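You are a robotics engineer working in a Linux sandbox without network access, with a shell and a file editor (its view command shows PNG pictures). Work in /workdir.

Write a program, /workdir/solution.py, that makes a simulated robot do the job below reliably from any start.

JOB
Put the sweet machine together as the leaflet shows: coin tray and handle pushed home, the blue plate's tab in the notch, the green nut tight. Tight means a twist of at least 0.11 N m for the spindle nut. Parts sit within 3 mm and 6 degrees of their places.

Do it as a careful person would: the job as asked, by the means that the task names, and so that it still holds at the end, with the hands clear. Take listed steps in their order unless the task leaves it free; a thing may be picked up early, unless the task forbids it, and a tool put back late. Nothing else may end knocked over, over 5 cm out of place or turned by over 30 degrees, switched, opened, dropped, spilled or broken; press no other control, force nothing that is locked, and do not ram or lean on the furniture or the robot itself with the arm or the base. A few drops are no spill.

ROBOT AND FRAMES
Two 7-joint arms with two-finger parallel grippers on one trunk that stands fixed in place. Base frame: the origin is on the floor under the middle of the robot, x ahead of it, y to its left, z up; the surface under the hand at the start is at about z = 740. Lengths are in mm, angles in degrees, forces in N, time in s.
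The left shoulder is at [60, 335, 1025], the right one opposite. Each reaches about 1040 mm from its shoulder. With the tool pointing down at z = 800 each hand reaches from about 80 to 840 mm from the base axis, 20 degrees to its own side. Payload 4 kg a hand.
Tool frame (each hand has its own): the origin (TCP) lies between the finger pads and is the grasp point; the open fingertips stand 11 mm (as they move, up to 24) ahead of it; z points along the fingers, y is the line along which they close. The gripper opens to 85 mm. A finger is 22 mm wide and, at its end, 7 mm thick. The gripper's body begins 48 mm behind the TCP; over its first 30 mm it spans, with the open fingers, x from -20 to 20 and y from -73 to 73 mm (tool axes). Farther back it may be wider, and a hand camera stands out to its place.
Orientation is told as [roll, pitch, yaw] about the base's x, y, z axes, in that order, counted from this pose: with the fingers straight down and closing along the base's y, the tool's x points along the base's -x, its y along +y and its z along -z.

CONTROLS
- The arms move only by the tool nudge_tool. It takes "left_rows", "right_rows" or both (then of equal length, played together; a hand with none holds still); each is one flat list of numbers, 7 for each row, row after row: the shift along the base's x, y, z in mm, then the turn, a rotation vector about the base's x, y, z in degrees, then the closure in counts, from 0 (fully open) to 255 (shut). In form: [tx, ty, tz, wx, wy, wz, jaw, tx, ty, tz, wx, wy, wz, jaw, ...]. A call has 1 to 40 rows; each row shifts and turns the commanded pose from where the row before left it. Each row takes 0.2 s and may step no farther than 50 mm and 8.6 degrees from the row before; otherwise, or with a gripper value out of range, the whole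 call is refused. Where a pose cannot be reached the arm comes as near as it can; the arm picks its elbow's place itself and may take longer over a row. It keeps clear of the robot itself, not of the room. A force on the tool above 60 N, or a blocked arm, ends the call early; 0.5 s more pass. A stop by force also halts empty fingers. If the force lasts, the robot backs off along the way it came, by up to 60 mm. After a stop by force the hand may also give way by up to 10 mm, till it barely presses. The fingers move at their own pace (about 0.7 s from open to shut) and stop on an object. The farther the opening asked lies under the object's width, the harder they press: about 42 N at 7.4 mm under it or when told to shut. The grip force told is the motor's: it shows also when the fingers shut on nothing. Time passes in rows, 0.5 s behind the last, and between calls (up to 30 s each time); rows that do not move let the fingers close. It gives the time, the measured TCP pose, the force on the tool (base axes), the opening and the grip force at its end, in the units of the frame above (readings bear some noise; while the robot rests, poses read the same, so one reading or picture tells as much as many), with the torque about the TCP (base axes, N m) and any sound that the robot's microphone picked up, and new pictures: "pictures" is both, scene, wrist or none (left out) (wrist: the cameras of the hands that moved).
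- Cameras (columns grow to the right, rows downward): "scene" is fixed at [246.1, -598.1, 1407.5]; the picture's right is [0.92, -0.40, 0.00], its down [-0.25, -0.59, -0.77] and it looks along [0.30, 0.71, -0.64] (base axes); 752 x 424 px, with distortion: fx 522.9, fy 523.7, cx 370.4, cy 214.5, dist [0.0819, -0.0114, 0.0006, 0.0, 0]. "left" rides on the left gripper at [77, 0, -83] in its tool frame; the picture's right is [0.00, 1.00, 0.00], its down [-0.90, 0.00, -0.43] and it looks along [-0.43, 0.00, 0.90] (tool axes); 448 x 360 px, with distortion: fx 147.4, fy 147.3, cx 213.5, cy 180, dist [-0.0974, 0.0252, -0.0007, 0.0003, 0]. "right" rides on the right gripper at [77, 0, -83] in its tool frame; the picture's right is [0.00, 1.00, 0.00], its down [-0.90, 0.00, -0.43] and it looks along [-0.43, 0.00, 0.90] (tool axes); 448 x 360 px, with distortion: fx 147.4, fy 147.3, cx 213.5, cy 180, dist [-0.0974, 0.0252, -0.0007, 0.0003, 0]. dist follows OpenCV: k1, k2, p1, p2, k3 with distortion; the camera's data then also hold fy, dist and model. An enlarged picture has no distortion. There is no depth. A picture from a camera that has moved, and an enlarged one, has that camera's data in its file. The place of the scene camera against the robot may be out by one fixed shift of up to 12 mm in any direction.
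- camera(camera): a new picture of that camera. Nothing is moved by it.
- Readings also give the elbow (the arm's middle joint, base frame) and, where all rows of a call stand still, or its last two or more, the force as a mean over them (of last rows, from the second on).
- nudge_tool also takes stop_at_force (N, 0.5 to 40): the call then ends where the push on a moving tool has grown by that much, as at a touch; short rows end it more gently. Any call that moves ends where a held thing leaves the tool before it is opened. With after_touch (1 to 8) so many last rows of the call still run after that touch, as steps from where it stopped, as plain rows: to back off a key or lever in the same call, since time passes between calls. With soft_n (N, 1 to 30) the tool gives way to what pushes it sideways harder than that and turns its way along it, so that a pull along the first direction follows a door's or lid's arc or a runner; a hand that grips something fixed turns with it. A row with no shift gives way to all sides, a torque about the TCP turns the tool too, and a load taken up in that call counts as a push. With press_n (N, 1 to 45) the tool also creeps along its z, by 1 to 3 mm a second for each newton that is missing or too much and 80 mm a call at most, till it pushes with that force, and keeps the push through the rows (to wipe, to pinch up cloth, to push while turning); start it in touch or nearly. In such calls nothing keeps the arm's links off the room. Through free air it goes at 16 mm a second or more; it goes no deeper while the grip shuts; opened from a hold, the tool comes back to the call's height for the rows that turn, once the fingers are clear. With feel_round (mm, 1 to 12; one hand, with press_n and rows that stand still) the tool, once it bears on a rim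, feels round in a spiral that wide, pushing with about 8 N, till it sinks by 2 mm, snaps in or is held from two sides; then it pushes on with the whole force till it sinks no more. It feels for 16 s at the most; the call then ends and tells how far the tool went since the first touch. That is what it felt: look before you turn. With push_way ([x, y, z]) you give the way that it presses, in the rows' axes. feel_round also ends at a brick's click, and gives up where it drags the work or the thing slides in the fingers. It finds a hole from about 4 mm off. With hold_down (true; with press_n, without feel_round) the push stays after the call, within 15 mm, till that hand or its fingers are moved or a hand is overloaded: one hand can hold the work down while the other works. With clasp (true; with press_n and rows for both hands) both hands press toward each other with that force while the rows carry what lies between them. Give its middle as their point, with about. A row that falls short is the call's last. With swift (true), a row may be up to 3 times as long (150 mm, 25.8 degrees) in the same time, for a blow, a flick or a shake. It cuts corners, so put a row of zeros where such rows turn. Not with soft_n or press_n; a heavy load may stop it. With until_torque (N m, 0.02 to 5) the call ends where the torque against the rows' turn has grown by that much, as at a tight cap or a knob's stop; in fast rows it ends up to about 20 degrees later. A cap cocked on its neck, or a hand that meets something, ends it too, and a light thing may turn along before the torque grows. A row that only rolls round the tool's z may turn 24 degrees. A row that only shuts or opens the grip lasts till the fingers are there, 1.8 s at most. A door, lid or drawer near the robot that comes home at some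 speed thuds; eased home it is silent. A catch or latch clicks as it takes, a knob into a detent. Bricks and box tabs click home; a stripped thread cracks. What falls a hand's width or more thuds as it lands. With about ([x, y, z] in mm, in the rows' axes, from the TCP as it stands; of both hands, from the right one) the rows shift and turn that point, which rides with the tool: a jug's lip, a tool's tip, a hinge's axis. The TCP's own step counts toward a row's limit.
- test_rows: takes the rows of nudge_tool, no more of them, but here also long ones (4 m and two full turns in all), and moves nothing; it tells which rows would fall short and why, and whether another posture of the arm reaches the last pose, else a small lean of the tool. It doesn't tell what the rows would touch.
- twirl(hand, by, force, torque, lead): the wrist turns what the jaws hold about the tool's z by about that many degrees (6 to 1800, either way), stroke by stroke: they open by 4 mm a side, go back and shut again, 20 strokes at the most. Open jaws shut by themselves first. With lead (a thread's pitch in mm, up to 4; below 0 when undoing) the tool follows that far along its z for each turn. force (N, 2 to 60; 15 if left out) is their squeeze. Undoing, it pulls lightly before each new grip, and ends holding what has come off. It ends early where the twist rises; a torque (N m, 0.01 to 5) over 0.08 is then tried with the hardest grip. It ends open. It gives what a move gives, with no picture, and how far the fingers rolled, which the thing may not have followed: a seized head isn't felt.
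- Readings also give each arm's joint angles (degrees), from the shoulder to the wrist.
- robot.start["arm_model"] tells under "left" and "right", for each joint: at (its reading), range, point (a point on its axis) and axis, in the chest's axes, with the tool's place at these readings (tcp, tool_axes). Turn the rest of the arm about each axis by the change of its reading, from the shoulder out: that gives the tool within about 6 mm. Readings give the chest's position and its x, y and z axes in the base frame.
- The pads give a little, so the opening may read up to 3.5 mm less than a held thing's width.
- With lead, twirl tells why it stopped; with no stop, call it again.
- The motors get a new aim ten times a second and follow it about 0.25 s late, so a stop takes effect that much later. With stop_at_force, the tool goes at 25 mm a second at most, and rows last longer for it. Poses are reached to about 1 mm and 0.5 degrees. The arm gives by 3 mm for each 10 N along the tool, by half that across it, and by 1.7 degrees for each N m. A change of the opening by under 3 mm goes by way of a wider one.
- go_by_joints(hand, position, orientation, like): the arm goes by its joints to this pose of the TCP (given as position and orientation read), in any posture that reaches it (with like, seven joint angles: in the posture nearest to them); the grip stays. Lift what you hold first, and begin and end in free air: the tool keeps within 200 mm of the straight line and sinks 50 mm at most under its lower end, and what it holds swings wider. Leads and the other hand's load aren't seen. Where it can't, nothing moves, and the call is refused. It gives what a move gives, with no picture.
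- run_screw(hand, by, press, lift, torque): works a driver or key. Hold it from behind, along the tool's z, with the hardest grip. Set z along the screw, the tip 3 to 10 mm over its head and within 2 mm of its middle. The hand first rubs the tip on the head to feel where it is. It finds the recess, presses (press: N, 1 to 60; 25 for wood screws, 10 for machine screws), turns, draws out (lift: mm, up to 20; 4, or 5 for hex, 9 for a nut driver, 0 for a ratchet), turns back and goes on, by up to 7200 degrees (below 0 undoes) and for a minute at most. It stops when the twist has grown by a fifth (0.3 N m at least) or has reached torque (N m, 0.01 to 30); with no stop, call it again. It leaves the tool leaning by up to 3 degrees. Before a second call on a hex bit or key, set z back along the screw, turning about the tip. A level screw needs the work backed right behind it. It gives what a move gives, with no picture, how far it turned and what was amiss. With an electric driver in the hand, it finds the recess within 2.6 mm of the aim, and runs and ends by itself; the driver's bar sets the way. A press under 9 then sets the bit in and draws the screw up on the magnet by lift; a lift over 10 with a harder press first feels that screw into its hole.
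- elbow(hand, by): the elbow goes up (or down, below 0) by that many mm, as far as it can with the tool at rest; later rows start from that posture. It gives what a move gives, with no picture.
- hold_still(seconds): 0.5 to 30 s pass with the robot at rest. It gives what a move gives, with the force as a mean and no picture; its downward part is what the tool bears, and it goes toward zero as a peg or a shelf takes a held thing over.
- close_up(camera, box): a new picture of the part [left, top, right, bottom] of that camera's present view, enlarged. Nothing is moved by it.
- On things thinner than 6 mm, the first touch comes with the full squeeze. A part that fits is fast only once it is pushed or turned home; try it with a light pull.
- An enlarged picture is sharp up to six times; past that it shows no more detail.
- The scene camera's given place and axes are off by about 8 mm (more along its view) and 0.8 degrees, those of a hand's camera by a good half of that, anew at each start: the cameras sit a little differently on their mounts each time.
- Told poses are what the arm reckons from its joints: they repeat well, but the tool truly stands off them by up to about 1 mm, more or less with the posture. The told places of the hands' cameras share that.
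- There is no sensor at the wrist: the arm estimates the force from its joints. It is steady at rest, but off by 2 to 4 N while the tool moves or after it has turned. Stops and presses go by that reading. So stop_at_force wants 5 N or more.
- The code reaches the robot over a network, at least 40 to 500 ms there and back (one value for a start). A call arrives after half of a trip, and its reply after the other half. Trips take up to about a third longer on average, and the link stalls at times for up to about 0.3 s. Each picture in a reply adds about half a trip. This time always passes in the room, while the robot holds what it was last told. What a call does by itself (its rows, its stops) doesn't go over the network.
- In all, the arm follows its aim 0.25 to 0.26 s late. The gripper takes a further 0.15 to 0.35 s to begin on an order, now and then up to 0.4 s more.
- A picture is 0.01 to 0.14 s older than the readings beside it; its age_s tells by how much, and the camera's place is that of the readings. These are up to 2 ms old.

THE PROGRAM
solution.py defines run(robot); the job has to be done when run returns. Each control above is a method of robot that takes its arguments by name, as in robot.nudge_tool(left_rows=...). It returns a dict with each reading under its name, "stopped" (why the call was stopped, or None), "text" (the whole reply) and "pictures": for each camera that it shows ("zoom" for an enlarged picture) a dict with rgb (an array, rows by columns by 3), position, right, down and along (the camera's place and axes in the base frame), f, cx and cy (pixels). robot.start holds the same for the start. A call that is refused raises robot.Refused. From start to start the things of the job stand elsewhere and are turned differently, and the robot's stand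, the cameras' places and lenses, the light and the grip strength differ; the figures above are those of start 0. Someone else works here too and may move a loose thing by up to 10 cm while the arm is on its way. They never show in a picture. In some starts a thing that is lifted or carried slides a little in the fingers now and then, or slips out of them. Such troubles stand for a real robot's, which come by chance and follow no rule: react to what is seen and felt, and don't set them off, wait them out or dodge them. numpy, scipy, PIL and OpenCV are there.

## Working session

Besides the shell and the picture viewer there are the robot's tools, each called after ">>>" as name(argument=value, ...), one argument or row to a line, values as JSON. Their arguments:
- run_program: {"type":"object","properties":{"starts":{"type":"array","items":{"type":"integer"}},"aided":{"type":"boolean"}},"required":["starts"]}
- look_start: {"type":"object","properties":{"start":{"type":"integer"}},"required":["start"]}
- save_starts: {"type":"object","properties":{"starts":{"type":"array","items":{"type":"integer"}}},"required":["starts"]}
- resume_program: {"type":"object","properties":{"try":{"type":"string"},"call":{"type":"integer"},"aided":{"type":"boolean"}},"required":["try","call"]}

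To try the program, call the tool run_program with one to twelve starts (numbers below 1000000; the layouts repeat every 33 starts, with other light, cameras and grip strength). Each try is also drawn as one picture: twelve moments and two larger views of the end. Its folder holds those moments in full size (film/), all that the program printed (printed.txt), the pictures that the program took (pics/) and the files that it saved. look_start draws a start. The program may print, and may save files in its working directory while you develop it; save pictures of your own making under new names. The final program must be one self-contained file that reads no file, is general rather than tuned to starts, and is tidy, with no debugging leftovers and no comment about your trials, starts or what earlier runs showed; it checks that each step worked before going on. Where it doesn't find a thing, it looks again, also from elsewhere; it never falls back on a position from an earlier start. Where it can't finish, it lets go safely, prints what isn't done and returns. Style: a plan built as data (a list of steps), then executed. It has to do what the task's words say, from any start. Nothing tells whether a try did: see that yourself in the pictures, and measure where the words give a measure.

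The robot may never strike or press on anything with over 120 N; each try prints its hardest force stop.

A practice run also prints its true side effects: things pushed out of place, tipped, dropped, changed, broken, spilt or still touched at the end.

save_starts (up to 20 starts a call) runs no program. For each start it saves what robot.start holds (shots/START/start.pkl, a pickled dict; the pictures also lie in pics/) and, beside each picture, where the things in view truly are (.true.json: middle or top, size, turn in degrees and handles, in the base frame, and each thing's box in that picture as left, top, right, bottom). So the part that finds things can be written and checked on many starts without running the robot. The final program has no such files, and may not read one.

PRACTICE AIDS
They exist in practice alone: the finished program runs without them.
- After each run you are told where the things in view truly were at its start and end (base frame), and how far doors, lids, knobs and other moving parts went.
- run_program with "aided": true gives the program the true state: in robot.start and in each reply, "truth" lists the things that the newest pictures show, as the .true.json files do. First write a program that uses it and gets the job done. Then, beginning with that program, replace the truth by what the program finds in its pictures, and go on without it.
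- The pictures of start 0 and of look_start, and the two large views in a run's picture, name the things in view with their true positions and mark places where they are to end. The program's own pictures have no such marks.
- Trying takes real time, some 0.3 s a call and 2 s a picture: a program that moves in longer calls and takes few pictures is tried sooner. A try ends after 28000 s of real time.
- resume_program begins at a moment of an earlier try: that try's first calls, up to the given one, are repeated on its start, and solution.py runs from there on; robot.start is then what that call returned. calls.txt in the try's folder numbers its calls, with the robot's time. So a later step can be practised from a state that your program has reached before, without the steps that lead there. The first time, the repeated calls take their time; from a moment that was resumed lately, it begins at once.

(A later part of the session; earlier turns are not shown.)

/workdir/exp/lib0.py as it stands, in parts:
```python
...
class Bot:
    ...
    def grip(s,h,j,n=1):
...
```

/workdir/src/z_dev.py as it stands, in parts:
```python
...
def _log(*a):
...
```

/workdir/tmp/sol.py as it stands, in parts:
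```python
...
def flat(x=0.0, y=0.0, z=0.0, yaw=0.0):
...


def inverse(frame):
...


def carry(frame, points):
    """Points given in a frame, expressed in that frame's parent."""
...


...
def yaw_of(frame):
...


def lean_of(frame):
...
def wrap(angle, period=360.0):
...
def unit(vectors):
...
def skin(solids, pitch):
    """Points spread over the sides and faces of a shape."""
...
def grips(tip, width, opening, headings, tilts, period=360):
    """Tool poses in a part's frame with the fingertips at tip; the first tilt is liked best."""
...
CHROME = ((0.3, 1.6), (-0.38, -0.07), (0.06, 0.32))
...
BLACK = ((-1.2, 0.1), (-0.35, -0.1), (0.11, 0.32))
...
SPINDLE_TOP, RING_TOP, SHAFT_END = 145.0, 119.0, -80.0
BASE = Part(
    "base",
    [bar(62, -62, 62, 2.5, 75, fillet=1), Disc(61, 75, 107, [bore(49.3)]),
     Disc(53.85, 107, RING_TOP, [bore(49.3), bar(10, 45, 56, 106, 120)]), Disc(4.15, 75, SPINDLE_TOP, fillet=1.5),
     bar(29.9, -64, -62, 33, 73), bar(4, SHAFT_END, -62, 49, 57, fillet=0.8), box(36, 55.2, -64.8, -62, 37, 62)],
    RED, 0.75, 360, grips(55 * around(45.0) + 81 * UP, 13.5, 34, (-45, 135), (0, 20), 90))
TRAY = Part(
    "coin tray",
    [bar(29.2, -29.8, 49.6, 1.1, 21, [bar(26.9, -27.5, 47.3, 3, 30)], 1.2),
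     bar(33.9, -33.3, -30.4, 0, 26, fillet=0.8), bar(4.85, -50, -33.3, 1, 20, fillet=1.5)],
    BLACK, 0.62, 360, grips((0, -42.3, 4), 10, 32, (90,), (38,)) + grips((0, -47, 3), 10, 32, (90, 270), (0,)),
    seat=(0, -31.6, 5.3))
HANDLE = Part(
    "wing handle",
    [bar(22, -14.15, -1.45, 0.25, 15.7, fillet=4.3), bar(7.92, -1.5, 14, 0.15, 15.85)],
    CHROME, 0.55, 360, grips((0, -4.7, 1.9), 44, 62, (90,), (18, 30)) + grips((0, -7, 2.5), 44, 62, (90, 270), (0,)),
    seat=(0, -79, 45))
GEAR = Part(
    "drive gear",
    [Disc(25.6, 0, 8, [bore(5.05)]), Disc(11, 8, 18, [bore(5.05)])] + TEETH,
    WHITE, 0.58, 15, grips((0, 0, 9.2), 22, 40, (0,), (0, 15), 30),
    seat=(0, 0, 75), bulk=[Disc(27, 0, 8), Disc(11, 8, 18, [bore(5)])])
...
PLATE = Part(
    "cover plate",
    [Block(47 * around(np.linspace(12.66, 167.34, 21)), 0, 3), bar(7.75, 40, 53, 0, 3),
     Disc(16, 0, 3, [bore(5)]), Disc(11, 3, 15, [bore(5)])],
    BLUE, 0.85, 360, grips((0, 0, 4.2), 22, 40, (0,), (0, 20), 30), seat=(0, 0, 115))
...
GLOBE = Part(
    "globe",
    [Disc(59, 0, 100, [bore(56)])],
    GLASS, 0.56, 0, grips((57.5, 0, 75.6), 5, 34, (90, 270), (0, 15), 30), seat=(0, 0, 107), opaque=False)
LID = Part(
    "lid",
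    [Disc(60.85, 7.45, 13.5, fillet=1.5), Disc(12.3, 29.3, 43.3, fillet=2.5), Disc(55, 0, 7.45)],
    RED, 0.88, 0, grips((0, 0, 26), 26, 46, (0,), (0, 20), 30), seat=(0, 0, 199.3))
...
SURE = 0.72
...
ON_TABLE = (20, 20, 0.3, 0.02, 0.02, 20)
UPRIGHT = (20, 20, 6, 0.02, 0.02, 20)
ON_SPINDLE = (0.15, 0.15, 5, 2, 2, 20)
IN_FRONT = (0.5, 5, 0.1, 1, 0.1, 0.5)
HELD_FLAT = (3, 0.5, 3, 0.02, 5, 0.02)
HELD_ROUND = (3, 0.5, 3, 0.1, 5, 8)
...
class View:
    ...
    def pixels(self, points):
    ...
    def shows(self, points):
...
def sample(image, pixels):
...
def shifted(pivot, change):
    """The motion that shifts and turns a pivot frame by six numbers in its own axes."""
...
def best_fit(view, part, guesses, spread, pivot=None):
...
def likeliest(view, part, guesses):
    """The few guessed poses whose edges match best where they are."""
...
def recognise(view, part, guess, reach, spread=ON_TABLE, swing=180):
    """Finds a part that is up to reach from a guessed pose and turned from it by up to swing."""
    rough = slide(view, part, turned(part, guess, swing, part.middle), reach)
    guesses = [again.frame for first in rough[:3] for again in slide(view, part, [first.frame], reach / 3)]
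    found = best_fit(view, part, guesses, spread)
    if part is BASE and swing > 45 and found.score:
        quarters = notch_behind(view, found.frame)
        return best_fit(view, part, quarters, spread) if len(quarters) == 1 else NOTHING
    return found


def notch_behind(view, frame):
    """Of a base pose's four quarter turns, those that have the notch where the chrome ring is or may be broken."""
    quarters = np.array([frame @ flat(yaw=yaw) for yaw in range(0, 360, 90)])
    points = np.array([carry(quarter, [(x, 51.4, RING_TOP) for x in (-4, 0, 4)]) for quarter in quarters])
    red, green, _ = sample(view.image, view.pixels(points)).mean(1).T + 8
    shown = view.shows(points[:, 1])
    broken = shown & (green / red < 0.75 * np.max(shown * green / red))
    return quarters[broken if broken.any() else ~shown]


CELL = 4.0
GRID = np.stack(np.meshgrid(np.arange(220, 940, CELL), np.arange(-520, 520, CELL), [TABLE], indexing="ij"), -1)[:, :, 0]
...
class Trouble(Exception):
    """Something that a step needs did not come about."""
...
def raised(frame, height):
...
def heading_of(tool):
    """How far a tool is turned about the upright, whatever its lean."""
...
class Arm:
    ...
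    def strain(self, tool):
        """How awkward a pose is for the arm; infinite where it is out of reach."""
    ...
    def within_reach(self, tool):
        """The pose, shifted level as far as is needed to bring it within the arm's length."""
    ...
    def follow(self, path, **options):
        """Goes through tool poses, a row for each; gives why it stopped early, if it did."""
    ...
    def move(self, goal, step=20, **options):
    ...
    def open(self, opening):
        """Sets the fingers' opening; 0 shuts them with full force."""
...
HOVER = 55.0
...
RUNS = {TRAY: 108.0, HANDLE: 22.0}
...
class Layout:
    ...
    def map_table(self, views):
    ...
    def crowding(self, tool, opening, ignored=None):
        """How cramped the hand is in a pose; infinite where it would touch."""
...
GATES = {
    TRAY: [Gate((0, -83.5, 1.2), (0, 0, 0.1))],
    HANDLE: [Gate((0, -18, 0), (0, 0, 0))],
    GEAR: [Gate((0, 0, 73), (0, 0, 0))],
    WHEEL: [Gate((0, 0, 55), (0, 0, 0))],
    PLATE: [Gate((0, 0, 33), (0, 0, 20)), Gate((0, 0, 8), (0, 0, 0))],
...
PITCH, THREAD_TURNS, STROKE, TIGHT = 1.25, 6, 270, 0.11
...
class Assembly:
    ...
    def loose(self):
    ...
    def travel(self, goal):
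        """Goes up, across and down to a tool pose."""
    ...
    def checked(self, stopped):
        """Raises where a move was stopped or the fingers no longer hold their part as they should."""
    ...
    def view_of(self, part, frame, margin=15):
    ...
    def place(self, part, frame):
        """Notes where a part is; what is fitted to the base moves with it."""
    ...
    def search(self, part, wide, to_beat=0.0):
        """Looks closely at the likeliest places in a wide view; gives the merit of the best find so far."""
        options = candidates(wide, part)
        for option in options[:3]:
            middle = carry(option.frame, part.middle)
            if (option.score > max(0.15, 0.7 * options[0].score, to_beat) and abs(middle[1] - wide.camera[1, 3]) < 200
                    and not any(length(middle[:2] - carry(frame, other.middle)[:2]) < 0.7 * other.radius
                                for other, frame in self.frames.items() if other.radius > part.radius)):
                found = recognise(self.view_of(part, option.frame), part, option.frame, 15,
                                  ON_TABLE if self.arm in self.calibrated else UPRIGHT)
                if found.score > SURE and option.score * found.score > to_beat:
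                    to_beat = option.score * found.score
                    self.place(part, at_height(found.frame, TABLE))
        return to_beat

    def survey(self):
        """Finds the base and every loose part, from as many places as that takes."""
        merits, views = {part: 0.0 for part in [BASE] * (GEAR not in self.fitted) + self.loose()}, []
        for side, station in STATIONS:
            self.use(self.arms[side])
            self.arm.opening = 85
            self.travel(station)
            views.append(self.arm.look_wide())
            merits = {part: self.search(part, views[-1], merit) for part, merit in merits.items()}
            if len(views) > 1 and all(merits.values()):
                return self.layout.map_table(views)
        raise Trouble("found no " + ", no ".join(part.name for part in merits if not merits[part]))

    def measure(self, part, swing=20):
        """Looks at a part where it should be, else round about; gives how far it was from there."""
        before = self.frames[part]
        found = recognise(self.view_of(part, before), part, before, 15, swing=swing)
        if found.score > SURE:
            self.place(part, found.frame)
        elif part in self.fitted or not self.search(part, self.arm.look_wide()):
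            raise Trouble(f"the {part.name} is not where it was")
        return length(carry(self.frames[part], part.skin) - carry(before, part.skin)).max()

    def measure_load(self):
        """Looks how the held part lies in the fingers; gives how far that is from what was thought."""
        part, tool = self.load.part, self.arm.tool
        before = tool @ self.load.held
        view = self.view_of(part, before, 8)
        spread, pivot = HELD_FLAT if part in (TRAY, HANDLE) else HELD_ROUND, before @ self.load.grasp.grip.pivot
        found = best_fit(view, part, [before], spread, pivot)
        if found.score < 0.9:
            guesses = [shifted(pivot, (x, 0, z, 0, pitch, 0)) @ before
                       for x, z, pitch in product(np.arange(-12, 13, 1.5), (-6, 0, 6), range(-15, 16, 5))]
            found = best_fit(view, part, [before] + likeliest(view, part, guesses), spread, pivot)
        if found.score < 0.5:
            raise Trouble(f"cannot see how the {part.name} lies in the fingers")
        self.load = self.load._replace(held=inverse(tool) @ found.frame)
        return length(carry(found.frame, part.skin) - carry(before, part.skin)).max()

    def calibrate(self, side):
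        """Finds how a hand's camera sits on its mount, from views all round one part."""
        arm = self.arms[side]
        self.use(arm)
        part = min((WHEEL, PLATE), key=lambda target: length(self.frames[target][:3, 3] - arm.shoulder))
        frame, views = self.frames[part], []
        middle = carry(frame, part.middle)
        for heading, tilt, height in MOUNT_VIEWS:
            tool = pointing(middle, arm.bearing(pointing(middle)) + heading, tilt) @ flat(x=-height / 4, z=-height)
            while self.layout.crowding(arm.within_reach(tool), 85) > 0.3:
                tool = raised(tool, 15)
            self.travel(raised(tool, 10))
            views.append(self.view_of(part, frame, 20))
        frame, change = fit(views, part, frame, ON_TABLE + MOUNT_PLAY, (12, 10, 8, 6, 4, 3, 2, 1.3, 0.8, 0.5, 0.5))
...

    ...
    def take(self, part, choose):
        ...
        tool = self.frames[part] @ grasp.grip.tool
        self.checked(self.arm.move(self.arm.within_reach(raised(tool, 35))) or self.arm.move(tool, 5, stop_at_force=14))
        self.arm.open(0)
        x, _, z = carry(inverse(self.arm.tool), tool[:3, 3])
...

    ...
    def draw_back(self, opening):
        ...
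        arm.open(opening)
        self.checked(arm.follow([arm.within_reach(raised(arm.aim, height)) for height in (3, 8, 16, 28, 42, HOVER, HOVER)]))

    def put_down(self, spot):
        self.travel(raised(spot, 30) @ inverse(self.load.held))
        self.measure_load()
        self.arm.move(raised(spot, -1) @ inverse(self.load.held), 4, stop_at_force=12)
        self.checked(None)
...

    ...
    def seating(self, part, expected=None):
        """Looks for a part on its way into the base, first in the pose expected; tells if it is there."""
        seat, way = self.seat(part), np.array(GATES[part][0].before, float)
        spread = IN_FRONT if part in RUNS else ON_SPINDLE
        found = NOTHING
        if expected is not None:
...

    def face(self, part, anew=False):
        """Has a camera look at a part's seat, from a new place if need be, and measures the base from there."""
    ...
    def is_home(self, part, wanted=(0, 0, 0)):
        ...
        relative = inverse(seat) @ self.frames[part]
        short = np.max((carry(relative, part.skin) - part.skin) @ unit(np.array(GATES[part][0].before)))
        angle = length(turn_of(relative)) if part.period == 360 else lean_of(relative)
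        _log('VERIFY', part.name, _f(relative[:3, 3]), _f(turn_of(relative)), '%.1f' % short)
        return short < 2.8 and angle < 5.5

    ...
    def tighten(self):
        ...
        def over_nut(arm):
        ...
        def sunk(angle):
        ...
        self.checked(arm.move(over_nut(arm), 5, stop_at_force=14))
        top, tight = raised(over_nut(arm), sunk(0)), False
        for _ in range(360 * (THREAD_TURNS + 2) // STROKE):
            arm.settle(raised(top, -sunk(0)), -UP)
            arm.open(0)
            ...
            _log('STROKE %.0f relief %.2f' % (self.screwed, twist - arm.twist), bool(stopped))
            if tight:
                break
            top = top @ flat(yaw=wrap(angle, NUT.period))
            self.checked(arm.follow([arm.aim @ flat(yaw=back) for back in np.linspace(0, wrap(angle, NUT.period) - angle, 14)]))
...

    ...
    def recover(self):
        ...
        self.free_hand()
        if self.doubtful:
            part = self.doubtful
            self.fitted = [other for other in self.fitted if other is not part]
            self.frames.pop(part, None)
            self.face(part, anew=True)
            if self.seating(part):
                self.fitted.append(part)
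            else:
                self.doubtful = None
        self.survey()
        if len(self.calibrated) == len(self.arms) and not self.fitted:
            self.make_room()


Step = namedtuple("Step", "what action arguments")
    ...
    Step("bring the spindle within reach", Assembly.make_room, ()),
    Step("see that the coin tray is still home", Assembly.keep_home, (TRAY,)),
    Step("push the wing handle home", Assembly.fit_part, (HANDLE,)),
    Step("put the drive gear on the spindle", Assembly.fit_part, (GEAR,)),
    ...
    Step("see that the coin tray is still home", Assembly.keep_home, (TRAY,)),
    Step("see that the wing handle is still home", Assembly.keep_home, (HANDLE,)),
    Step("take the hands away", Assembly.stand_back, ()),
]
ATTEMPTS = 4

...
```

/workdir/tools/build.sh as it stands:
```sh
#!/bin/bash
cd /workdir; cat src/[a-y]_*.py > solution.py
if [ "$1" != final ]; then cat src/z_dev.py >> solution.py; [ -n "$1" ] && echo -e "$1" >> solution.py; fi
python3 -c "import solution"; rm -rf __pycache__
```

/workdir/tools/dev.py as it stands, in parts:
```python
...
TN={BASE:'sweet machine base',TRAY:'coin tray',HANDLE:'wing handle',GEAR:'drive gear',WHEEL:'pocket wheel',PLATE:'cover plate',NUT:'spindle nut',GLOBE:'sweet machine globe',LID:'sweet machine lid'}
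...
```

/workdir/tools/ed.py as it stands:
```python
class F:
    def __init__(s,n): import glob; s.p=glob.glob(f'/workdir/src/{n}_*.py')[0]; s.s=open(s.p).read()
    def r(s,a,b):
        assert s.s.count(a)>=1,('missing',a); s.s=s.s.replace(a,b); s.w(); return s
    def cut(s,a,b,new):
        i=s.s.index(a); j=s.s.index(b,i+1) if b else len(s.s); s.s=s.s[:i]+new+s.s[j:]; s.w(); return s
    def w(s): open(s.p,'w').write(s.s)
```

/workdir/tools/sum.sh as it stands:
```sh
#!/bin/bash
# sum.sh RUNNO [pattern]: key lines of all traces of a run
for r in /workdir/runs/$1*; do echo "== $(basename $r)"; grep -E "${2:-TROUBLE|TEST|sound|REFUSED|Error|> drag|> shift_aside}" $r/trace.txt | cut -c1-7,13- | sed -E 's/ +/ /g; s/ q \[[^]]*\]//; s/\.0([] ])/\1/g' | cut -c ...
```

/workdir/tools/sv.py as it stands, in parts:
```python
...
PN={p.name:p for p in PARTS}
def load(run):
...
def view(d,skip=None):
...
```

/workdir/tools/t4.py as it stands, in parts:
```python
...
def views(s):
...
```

View /workdir/tmp/a.png

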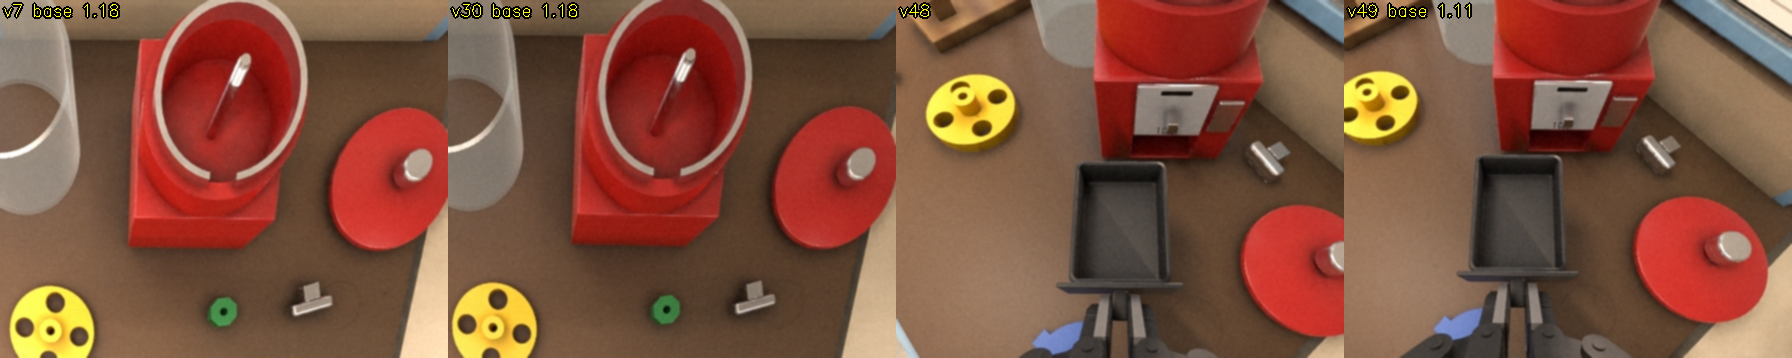

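```bash
cd /workdir/tools && cp -r ../src ../tmp/src_029 && cat > /tmp/e.py <<'EOF'
from ed import F
F('c').cut('def notch_behind','CELL = 4.0','''def facing_right(view, frame):
    """Of a base pose's four quarter turns, those that best have red in the notch and chrome on the front."""
    quarters = np.array([frame @ flat(yaw=yaw) for yaw in range(0, 360, 90)])
    marks = np.array([(-3, 51.4, RING_TOP + 0.1), (3, 51.4, RING_TOP + 0.1), (-20, -64.1, 55), (20, -64.1, 55)])
    votes = []
    for quarter in quarters:
        points = carry(quarter, marks)
        red, green, _ = sample(view.image, view.pixels(points)[None])[0].T + 8
        facing = unit(carry(inverse(quarter), view.camera[:3, 3]) - marks[2])[1] < -0.2
        votes.append((view.shows(points) * np.sign(green / red - 0.68)) @ (-1, -1, facing, facing))
    return quarters[np.equal(votes, max(votes))]


''').r('notch_behind(view','facing_right(view').r('HELD_FLAT = (3, 0.5, 3, 0.02, 5, 0.02)','HELD_FLAT = (3, 0.5, 0.02, 0.02, 0.02, 0.02)').r('IN_FRONT = ','ON_RIM = (1, 1, 5, 2, 2, 20)\nIN_FRONT = ')
EOF
PYTHONPATH=. python3 /tmp/e.py && cat > t7.py <<'EOF'
from sv import *
import collections
C=collections.Counter(); R=collections.defaultdict(list)
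for r in sorted(sum([glob.glob(f'/workdir/runs/{a}*/views.pkl') for a in sys.argv[1:]],[])):
    V=pickle.load(open(r,'rb'))['views']
    for i,d in enumerate(V):
        f=[x for x in d['fits'] if x[0]=='base' and x[1]>.8]
        if not f or TN[BASE] not in d['truth']: continue
        v=view(d); F=f[-1][2]; ty=d['truth'][TN[BASE]]['yaw']
        q=facing_right(v,F); ok=[abs(wrap(yaw_of(x)-ty))<20 for x in q]
        C[(len(q),any(ok))]+=1
        if not any(ok) or len(q)>1: print(r.split('/')[3],i,len(q),ok)
        for k in range(4):
            Q=F@flat(yaw=90*k); good=abs(wrap(yaw_of(Q)-ty))<20
            m=np.array([(-3, 51.4, RING_TOP + 0.1), (3, 51.4, RING_TOP + 0.1), (-20, -64.1, 55), (20, -64.1, 55)]); P=carry(Q,m)
            red,green,_=sample(v.image,v.pixels(P)[None])[0].T+8; s=v.shows(P); fa=unit(carry(inverse(Q),v.camera[:3,3])-m[2])[1]<-.2
            for j in range(4):
                if s[j] and (j<2 or fa): R[('ring' if j<2 else 'face',good)].append(green[j]/red[j])
print(C)
for k,x in R.items(): print(k,len(x),np.percentile(x,[0,1,5,50,95,99,100]))
EOF
python3 t7.py 026 027 028 029 | tail -25
```

```text
029_start13 97 4 [np.True_, np.False_, np.False_, np.False_]
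029_start13 99 4 [np.True_, np.False_, np.False_, np.False_]
029_start13 102 4 [np.True_, np.False_, np.False_, np.False_]
029_start15 76 2 [np.False_, np.False_]
029_start15 78 4 [np.True_, np.False_, np.False_, np.False_]
029_start15 88 1 [np.False_]
029_start15 91 1 [np.False_]
029_start15 94 1 [np.False_]
029_start15 96 4 [np.True_, np.False_, np.False_, np.False_]
029_start15 98 4 [np.True_, np.False_, np.False_, np.False_]
029_start15 100 4 [np.True_, np.False_, np.False_, np.False_]
029_start15 103 4 [np.True_, np.False_, np.False_, np.False_]
029_start6 86 4 [np.True_, np.False_, np.False_, np.False_]
029_start6 126 4 [np.True_, np.False_, np.False_, np.False_]
029_start6 128 4 [np.True_, np.False_, np.False_, np.False_]
029_start6 131 4 [np.True_, np.False_, np.False_, np.False_]
029_start8 82 4 [np.True_, np.False_, np.False_, np.False_]
029_start8 85 1 [np.False_]
029_start8 88 1 [np.False_]
029_start8 97 1 [np.False_]
Counter({(1, True): 229, (4, True): 36, (1, False): 17, (3, True): 3, (2, True): 1, (2, False): 1})
('ring', np.True_) 387 [0.24 0.28 0.28 0.42 1.38 1.54 1.57]
('ring', np.False_) 1443 [0.77 0.88 0.91 0.97 1.02 1.04 1.05]
('face', np.True_) 152 [0.89 0.89 0.9  0.95 1.   1.04 1.04]
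('face', np.False_) 54 [0.22 0.22 0.22 0.24 0.27 0.28 0.28]
```

```bash
cd /workdir/tools && cat > /tmp/e.py <<'EOF'
from ed import F
F('c').r('''        votes.append((view.shows(points) * np.sign(green / red - 0.68)) @ (-1, -1, facing, facing))
''','''        chrome = np.where((green > 0.68 * red) & (green < 1.17 * red), 1, -1)
        votes.append((view.shows(points) * chrome) @ (-1, -1, facing, facing))
''').r('those that best have red in the notch and chrome on the front','those that best have chrome on the front and none in the notch')
F('b').r('grips((0, -42.3, 4), 10, 32, (90,), (38,)) + grips((0, -47, 3), 10, 32, (90, 270), (0,)),',
 'grips((0, -43.3, 4), 10, 32, (90,), (38,)) + grips((0, -47, 3), 10, 32, (90, 270), (0,)),')
EOF
PYTHONPATH=. python3 /tmp/e.py; python3 t7.py 026 027 028 029 | grep -v " 4 \[" | tail -12; python3 sv.py 029_start4 raw $(grep -E "FIT.*handle" ../runs/029_start4/trace.txt | tail -1 | sed -E 's/.*FIT v([0-9]+).*/\1/') $(grep -E "FIT.*base" ../runs/029_start4/trace.txt | tail -1 | sed -E 's/.*FIT v([0-9]+).*/\1/') 0; ./sum.sh 029_start4 "TROUBLE|drag|best_stand S|shift_aside" 150 | head -20
```

```text
028_start1 110 2 [np.True_, np.False_]
028_start4 100 3 [np.True_, np.False_, np.False_]
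029_start13 90 1 [np.False_]
029_start13 93 2 [np.True_, np.False_]
029_start15 91 1 [np.False_]
029_start8 85 2 [np.True_, np.False_]
029_start8 97 1 [np.False_]
Counter({(1, True): 253, (4, True): 25, (3, True): 3, (2, True): 3, (1, False): 3})
('ring', np.True_) 387 [0.24 0.28 0.28 0.42 1.38 1.54 1.57]
('ring', np.False_) 1443 [0.77 0.88 0.91 0.97 1.02 1.04 1.05]
('face', np.True_) 152 [0.89 0.89 0.9  0.95 1.   1.04 1.04]
('face', np.False_) 54 [0.22 0.22 0.22 0.24 0.27 0.28 0.28]
== 029_start4
 101 76 < best_stand Stand(3.3 [754.8 21.8 740] y-112.7 l0 (drive gear))
 101 76 > shift_aside drive gear
 146.3 98 TROUBLE stopped in row 8 (right hand): the force on the tool changed by as much as was asked; the commanded pose now lies on the row's line,
 173.7 118 < best_stand Stand(2.5 [754.4 20.9 740] y-112.6 l0.1 ())
 351.2 216 TROUBLE the coin tray does not go in
 389.6 246 < best_stand Stand(2.5 [769.3 14.7 740] y-110.4 l0.1 ())
 563.3 330 TROUBLE the coin tray does not go in
 599.9 358 < best_stand Stand(2.5 [769.4 15.6 740] y-110.6 l0 ())
 648.8 386 < best_stand Stand(3.2 [670.2 55.7 740.3] y-110.5 l0 ())
 648.8 386 > drag [670.2 55.7 740.3] y-110.5 l0.0
 680 399 < best_stand Stand(0.3 [670.4 59 739.4] y-106.2 l0 ())
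 684.2 403 > shift_aside wing handle .
 684.2 403 TROUBLE no room to move the wing handle to
 713.5 423 > shift_aside wing handle .
 713.5 423 TROUBLE no room to move the wing handle to
 745.8 444 > shift_aside wing handle .
 745.8 444 TROUBLE no room to move the wing handle to
 780.9 465 > shift_aside wing handle .
 780.9 465 TROUBLE no room to move the wing handle to
```

View /workdir/tmp/a.png

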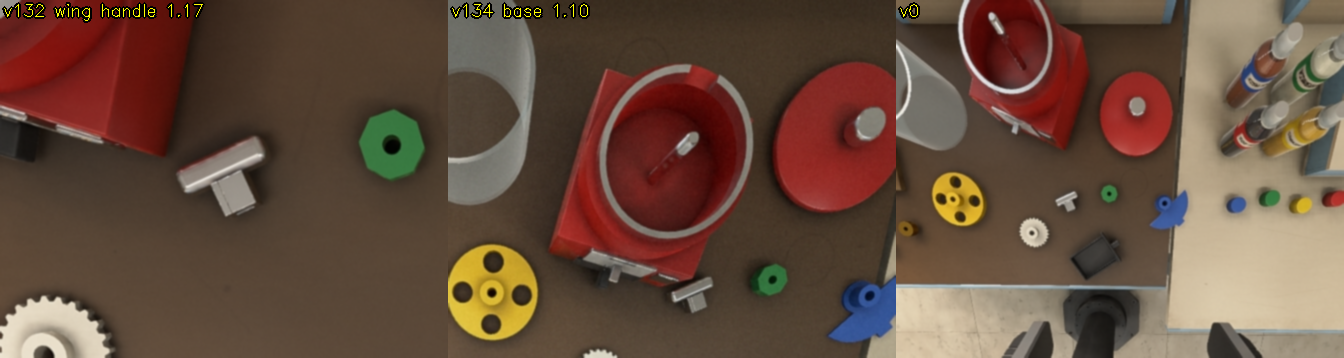

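```bash
cd /workdir/tools && cat > /tmp/e.py <<'EOF'
from ed import F
F('b').cut('    BLACK, 0.62','HANDLE = Part','''    BLACK, 0.62, 360,
    grips((0, -43.3, 4), 10, 32, (90,), (38,)) + grips((0, -47, 3), 10, 32, (90, 270), (0,))
    + grips((0, 8, 6), 58, 78, (90, 270), (0,)),
    seat=(0, -31.6, 5.3))
''').cut('    CHROME, 0.55','GEAR = Part','''    CHROME, 0.55, 360,
    grips((0, -4.7, 1.9), 44, 62, (90,), (18, 30)) + grips((0, -7, 2.5), 44, 62, (90, 270), (0, 20, -20))
    + grips((0, 0, 2.5), 28, 44, (0, 180), (0, 20, -20)),
    seat=(0, -79, 45))
''')
f=F('f')
f.r('''                found = recognise(self.view_of(part, option.frame), part, option.frame, 15,
                                  ON_TABLE if self.arm in self.calibrated else UPRIGHT)
                if found.score > SURE and option.score * found.score > to_beat:
''','''                view = self.view_of(part, option.frame)
                found = recognise(view, part, option.frame, 15, ON_TABLE if self.arm in self.calibrated else UPRIGHT)
                if (found.score > max(SURE, to_beat / option.score)
                        and (part is BASE or view.shows(carry(found.frame, part.skin)).mean() > 0.6)):
''')
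f.cut('        merits, views = {part','        for side, station','''        merits, views = {part: 0.0 for part in [BASE] + self.loose()}, []
''')
f.cut('            if len(views) > 1 and all(merits','    def measure(','''            missing = [part.name for part in merits if not merits[part] and not (part is BASE and GEAR in self.fitted)]
            if len(views) > 1 and not missing:
                return self.layout.map_table(views)
        raise Trouble("found no " + ", no ".join(missing))

''')
f.cut('    def measure_load','    def calibrate','''    def measure_load(self):
        """Looks how the held part lies in the fingers."""
        part, tool = self.load.part, self.arm.tool
        before = tool @ self.load.held
        view, pivot = self.view_of(part, before, 8), before @ self.load.grasp.grip.pivot
        found = best_fit(view, part, [before], HELD_FLAT if part in RUNS else HELD_ROUND, pivot)
        if found.score < 0.9 and part not in RUNS:
            guesses = [shifted(pivot, (x, 0, z, 0, pitch, 0)) @ before
                       for x, z, pitch in product(np.arange(-12, 13, 1.5), (-6, 0, 6), range(-15, 16, 5))]
            found = best_fit(view, part, [before] + likeliest(view, part, guesses), HELD_ROUND, pivot)
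        if found.score < (0.65 if part in RUNS else 0.5):
            raise Trouble(f"the {part.name} does not lie in the fingers as it should")
        self.load = self.load._replace(held=inverse(tool) @ found.frame)

''')
f.r('''        self.checked(self.arm.move(self.arm.within_reach(raised(tool, 35))) or self.arm.move(tool, 5, stop_at_force=14))
''','''        self.checked(self.arm.move(self.arm.within_reach(tool @ flat(z=-35))) or self.arm.move(tool, 5, stop_at_force=14))
''')
f.r('''        self.checked(arm.follow([arm.within_reach(raised(arm.aim, height)) for height in (3, 8, 16, 28, 42, HOVER, HOVER)]))
''','''        self.checked(arm.follow([arm.within_reach(arm.aim @ flat(z=-back)) for back in (3, 8, 16, 28, 42, HOVER, HOVER)]))
''')
f.r('''        self.travel(raised(spot, 30) @ inverse(self.load.held))
        self.measure_load()
''','''        self.travel(raised(spot, 40) @ inverse(self.load.held))
''')
f.r('''        spread = IN_FRONT if part in RUNS else ON_SPINDLE
''','''        spread = IN_FRONT if part in RUNS else ON_RIM if part in (GLOBE, LID) else ON_SPINDLE
''')
f.r('''        if found.score > SURE:
            self.place(part, found.frame)
        return found.score > SURE
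''','''        if found.score < (SURE if expected is None else 0.6):
            return False
        self.place(part, found.frame)
        return True
''')
f.cut('        short = np.max((carry(relative','        _log(\'VERIFY','''        marks = part.skin[part.skin[:, 1] > 50] if part is PLATE else part.skin
        short = np.max((carry(relative, marks) - marks) @ unit(np.array(GATES[part][0].before)))
        angle = abs(yaw_of(relative)) if part is PLATE else lean_of(relative)
''')
f.r('''        for _ in range(360 * (THREAD_TURNS + 2) // STROKE):
''','''        for _ in range(25):
''').r('''            if tight:
                break
            top =''','''            if tight or self.screwed > most:
                break
            top =''').r('''        top, tight = raised(over_nut(arm), sunk(0)), False
''','''        top, most, tight = raised(over_nut(arm), sunk(0)), self.screwed + 360 * (THREAD_TURNS + 2), False
''')
f.r('''    Step("see that the coin tray is still home", Assembly.keep_home, (TRAY,)),
    Step("see that the wing''','''    Step("see that the wing''').r('ATTEMPTS = 4','ATTEMPTS = 6')
f.cut('''        if self.doubtful:
''','        if len(self.calibrated)','''        part = self.doubtful
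        if part:
            self.fitted = [other for other in self.fitted if other is not part]
            self.frames.pop(part, None)
            with suppress(Trouble):
                self.face(part, anew=True)
                if self.seating(part):
                    self.fitted.append(part)
        self.survey()
        if part not in self.fitted:
            self.doubtful = None
''')
EOF
PYTHONPATH=. python3 /tmp/e.py && cat t4.py | head -70
```

```text
from dev import *
import types,lay
ims=[]
def views(s):
    L=pickle.load(open(f'runs/023_start{s}/log.pkl','rb')); return [View(l['pic'],np.eye(4)) for l in L if l['tag']=='wide']
def off(s):
    T=lay.truth(s); return np.array([t for n,t in T.items() if 'brass' in n][0]['centre'][:2]+[0])
for s in range(20):
    job=Assembly(types.SimpleNamespace(start=pickle.load(open(f'shots/{s}/start.pkl','rb')))); Y=job.layout; t0=time.time()
    T=lay.truth(s); Y.work_area=cover(np.vstack([carry(tpose(p,T[TN[p]]),p.skin) for p in PARTS]+[a.shoulder for a in Y.arms]))
    d=pose(np.round((off(s)-off(13))/50)*50); V=views(13)
    for v in V: v.camera=d@v.camera
    for p in PARTS: job.frames[p]=d@tpose(p,lay.truth(13)[TN[p]])
    Y.map_table(V)
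    for p in PARTS: job.frames[p]=tpose(p,T[TN[p]])
    im=np.dstack([np.clip(Y.strange_depth*3,0,255),(Y.bare_depth>0)*90,Y.strange*90]).astype(np.uint8)
    im=cv2.resize(im,None,fx=2,fy=2,interpolation=0)
    def poly(p,F,c): cv2.polylines(im,[cv2.convexHull(((carry(F,p.skin)-GRID[0,0])[:,1::-1]/2).astype(np.int32).copy())],True,c)
    for p in PARTS: poly(p,job.frames[p],(255,255,255))
    out=[]
    def take(p,ch): job._p=p; job.load=Load(p,ch(),None)
    def put(spot): job.frames[job._p]=spot; out.append('MOVE '+job._p.name.split()[-1]); poly(job._p,spot,(255,0,255)); job.load=None
    def drag(F): out.append('DRAG %d,%d %d'%(*(F-job.frames[BASE])[:2,3],wrap(yaw_of(F)-yaw_of(job.frames[BASE])))); job.place(BASE,F); poly(BASE,F,(0,255,255))
    job.take=take; job.lift=lambda:0; job.put_down=put; job.drag=drag
    try:
        for p in (TRAY,HANDLE,GEAR,WHEEL,PLATE,NUT,GLOBE,LID):
            if p in(TRAY,GEAR): job.make_room()
            if p is TRAY: poly(p,job.route(p)[0],(255,255,0))
            if np.isinf(job.fitting_grasp(p,job.frames[p]).cost): job.shift_aside(p,lambda spot: job.fitting_grasp(p,spot).cost<np.inf)
            g=job.fitting_grasp(p,job.frames[p]); out.append('%s %s%.1f/%d'%(p.name.split()[-1][:2],g.arm.side[0],g.cost,180.1-lean_of(g.grip.tool))); job.frames[p]=job.frames[BASE]@p.seat; job.fitted.append(p); job.arm=g.arm
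    except Trouble as e: out.append('TROUBLE %s'%e)
    print(s,'|'.join(out),'%.0fs'%(time.time()-t0))
    ims.append(label(im[::-1,::-1][10:-20,50:-70].copy(),str(s)))
mont(ims,'tmp/a.png',5,.95)
```

```bash
cd /workdir && sed -i '/job.route(p)/d; s/if p in(TRAY,GEAR)/if p in(TRAY,HANDLE)/' tools/t4.py && PYTHONPATH=tools python3 tools/t4.py 2>&1 | cut -c1-220 | head -24; cat > tmp/q.py <<'EOF'
from sv import *
import types
V=load('029_start4'); d=V[134]
job=Assembly(types.SimpleNamespace(start=pickle.load(open('/workdir/shots/4/start.pkl','rb'))))
Y=job.layout; Y.bare_depth,Y.strange_depth,Y.strange=pickle.load(open('/workdir/runs/029_start4/views.pkl','rb'))['maps']
for n,F in d['frames'].items(): job.frames[PN[n]]=F
F=job.frames[HANDLE]
for g in HANDLE.grips: print(g.width, round(heading_of(g.tool)), round(180-lean_of(g.tool)), Y.crowding(F@g.tool,g.opening,HANDLE), [a.strain(F@g.tool) for a in job.arms.values()])
EOF
PYTHONPATH=tools python3 tmp/q.py | cut -c1-120
```

```text
Traceback (most recent call last):
  File "/workdir/tools/t4.py", line 1, in <module>
    from dev import *
  File "/workdir/tools/dev.py", line 3, in <module>
    from mont import mont
  File "/workdir/tools/mont.py", line 1, in <module>
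    import sys, cv2, numpy as np
ModuleNotFoundError: No module named 'cv2'Traceback (most recent call last):
  File "/workdir/tmp/q.py", line 1, in <module>
    from sv import *
  File "/workdir/tools/sv.py", line 2, in <module>
    from dev import *
  File "/workdir/tools/dev.py", line 3, in <module>
    from mont import mont
  File "/workdir/tools/mont.py", line 1, in <module>
    import sys, cv2, numpy as np
ModuleNotFoundError: No module named 'cv2'
```

```bash
cd /workdir && echo $PYTHONPATH; python3 tools/t4.py 2>&1 | cut -c1-220 | head -24; cp tmp/q.py tools/q.py; python3 tools/q.py | cut -c1-120
```

```text
0 MOVE handle|MOVE tray|tr l1.7/38|ha l0.5/18|ge r0.5/0|wh r0.3/0|pl r0.6/0|nu r0.2/0|gl l0.6/0|li r1.4/20 2s
1 MOVE gear|DRAG 0,0 157|MOVE tray|tr l2.2/38|ha r1.3/18|ge r0.5/0|wh r0.6/0|pl r3.1/0|nu r1.1/0|gl l1.0/0|li l1.3/20 3s
2 MOVE nut|DRAG -40,20 -165|MOVE tray|tr r2.1/38|ha r0.4/18|ge l1.7/0|wh l1.0/0|pl l1.4/0|nu l1.1/20|gl l0.7/0|li l1.7/20 4s
3 MOVE handle|MOVE tray|tr r1.7/38|ha l0.7/18|ge r1.3/0|wh r1.0/0|pl r1.3/0|nu r2.4/0|gl r1.1/15|li r1.1/20 1s
4 MOVE gear|tr r5.6/38|DRAG -80,40 0|MOVE handle|ha r0.5/18|ge l1.1/0|wh l0.9/0|pl l2.6/20|nu l1.1/20|gl l0.6/0|li r1.7/20 3s
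5 DRAG 0,20 101|tr l1.8/38|ha l1.2/0|ge r0.5/0|wh r0.1/0|pl r0.6/0|nu r0.1/0|gl r0.7/0|li r0.9/0 2s
6 DRAG 0,0 -141|MOVE tray|tr l2.0/38|ha l0.8/18|ge l0.2/0|wh l0.1/0|pl l2.5/0|nu l0.1/0|gl l0.0/0|li r0.7/0 1s
7 tr l1.9/38|ha l0.5/18|ge r1.2/0|wh r0.9/0|pl r3.2/0|nu r0.9/0|gl r1.2/15|li r1.1/20 1s
8 MOVE handle|tr r1.7/38|DRAG -60,-20 0|ha r2.0/18|ge r1.2/0|wh r1.1/20|pl r1.3/0|nu r0.8/0|gl l1.6/15|li r1.4/20 3s
9 MOVE handle|tr r1.9/38|ha r0.4/18|ge l2.2/0|wh l0.2/0|pl l1.1/0|nu l0.1/0|gl l0.0/0|li l1.1/20 1s
10 MOVE gear|MOVE handle|tr l1.7/38|ha l0.4/18|ge l1.0/0|wh l1.0/0|pl l1.9/20|nu l1.0/0|gl l0.7/0|li r1.5/20 1s
11 MOVE wheel|tr l3.7/38|ha l0.6/18|ge l1.7/15|wh l1.2/20|pl l2.1/20|nu l1.1/20|gl l0.8/15|li l1.0/20 1s
12 MOVE tray|tr r1.8/38|ha r0.5/18|ge r0.8/0|wh r0.8/0|pl r1.1/0|nu r0.9/0|gl r0.9/15|li r1.0/20 1s
13 MOVE nut|MOVE tray|tr r1.7/38|DRAG -80,19 0|ha r1.7/0|ge r2.3/15|wh r1.1/20|pl l2.2/20|nu r1.4/20|gl l1.1/0|li r1.6/20 3s
14 tr l1.7/38|ha l0.6/18|ge l1.9/15|wh l1.3/20|pl l1.6/20|nu l1.1/20|gl l0.8/15|li l1.0/20 1s
15 MOVE plate|DRAG 0,0 76|MOVE tray|tr r1.7/38|DRAG -120,20 0|ha r0.7/18|ge r0.9/0|wh r0.9/0|pl r1.3/0|nu r0.9/0|gl l1.0/0|li r1.3/20 7s
16 MOVE handle|tr r3.6/38|DRAG -60,20 0|ha r0.4/18|ge l1.0/0|wh l0.8/0|pl l1.9/20|nu l0.7/0|gl l0.4/0|li r1.3/20 2s
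17 MOVE handle|tr r1.7/38|ha l1.0/18|ge l1.9/15|wh l1.2/20|pl l1.7/20|nu l1.2/20|gl l0.8/15|li l1.0/20 1s
18 MOVE handle|tr l2.1/38|ha r0.8/18|ge r0.6/0|wh r0.8/0|pl r1.8/0|nu r0.6/0|gl r0.8/15|li r1.0/20 2s
19 DRAG 0,19 -144|tr l1.8/38|ha l1.8/30|ge l0.3/0|wh l0.5/0|pl l1.0/0|nu l0.1/0|gl l0.0/0|li l1.0/20 2s
44 90 18 inf [inf, np.float64(1.172931634794734)]
44 90 30 inf [inf, inf]
44 90 0 inf [inf, np.float64(0.5613109457678824)]
44 90 20 inf [inf, np.float64(1.3532469581972317)]
44 90 20 0.5426471897993326 [inf, np.float64(0.40802795819248083)]
44 -90 0 inf [np.float64(0.0), np.float64(0.0)]
44 -90 20 0.5426471897993326 [np.float64(0.06965886175459204), np.float64(0.0045039791071529636)]
44 -90 20 inf [inf, np.float64(0.6477013059911638)]
28 0 0 inf [np.float64(0.06488129230945548), inf]
28 0 20 inf [np.float64(0.14486239243239607), inf]
28 0 20 inf [np.float64(0.018306707410918957), np.float64(0.8900860807608446)]
28 180 0 inf [np.float64(0.2035492152942353), np.float64(0.0)]
28 180 20 inf [np.float64(0.32556161779165754), np.float64(0.0)]
28 180 20 inf [np.float64(0.10580345359245626), inf]
```

```bash
cd /workdir && tools/build.sh
```

```text
(no output)
```

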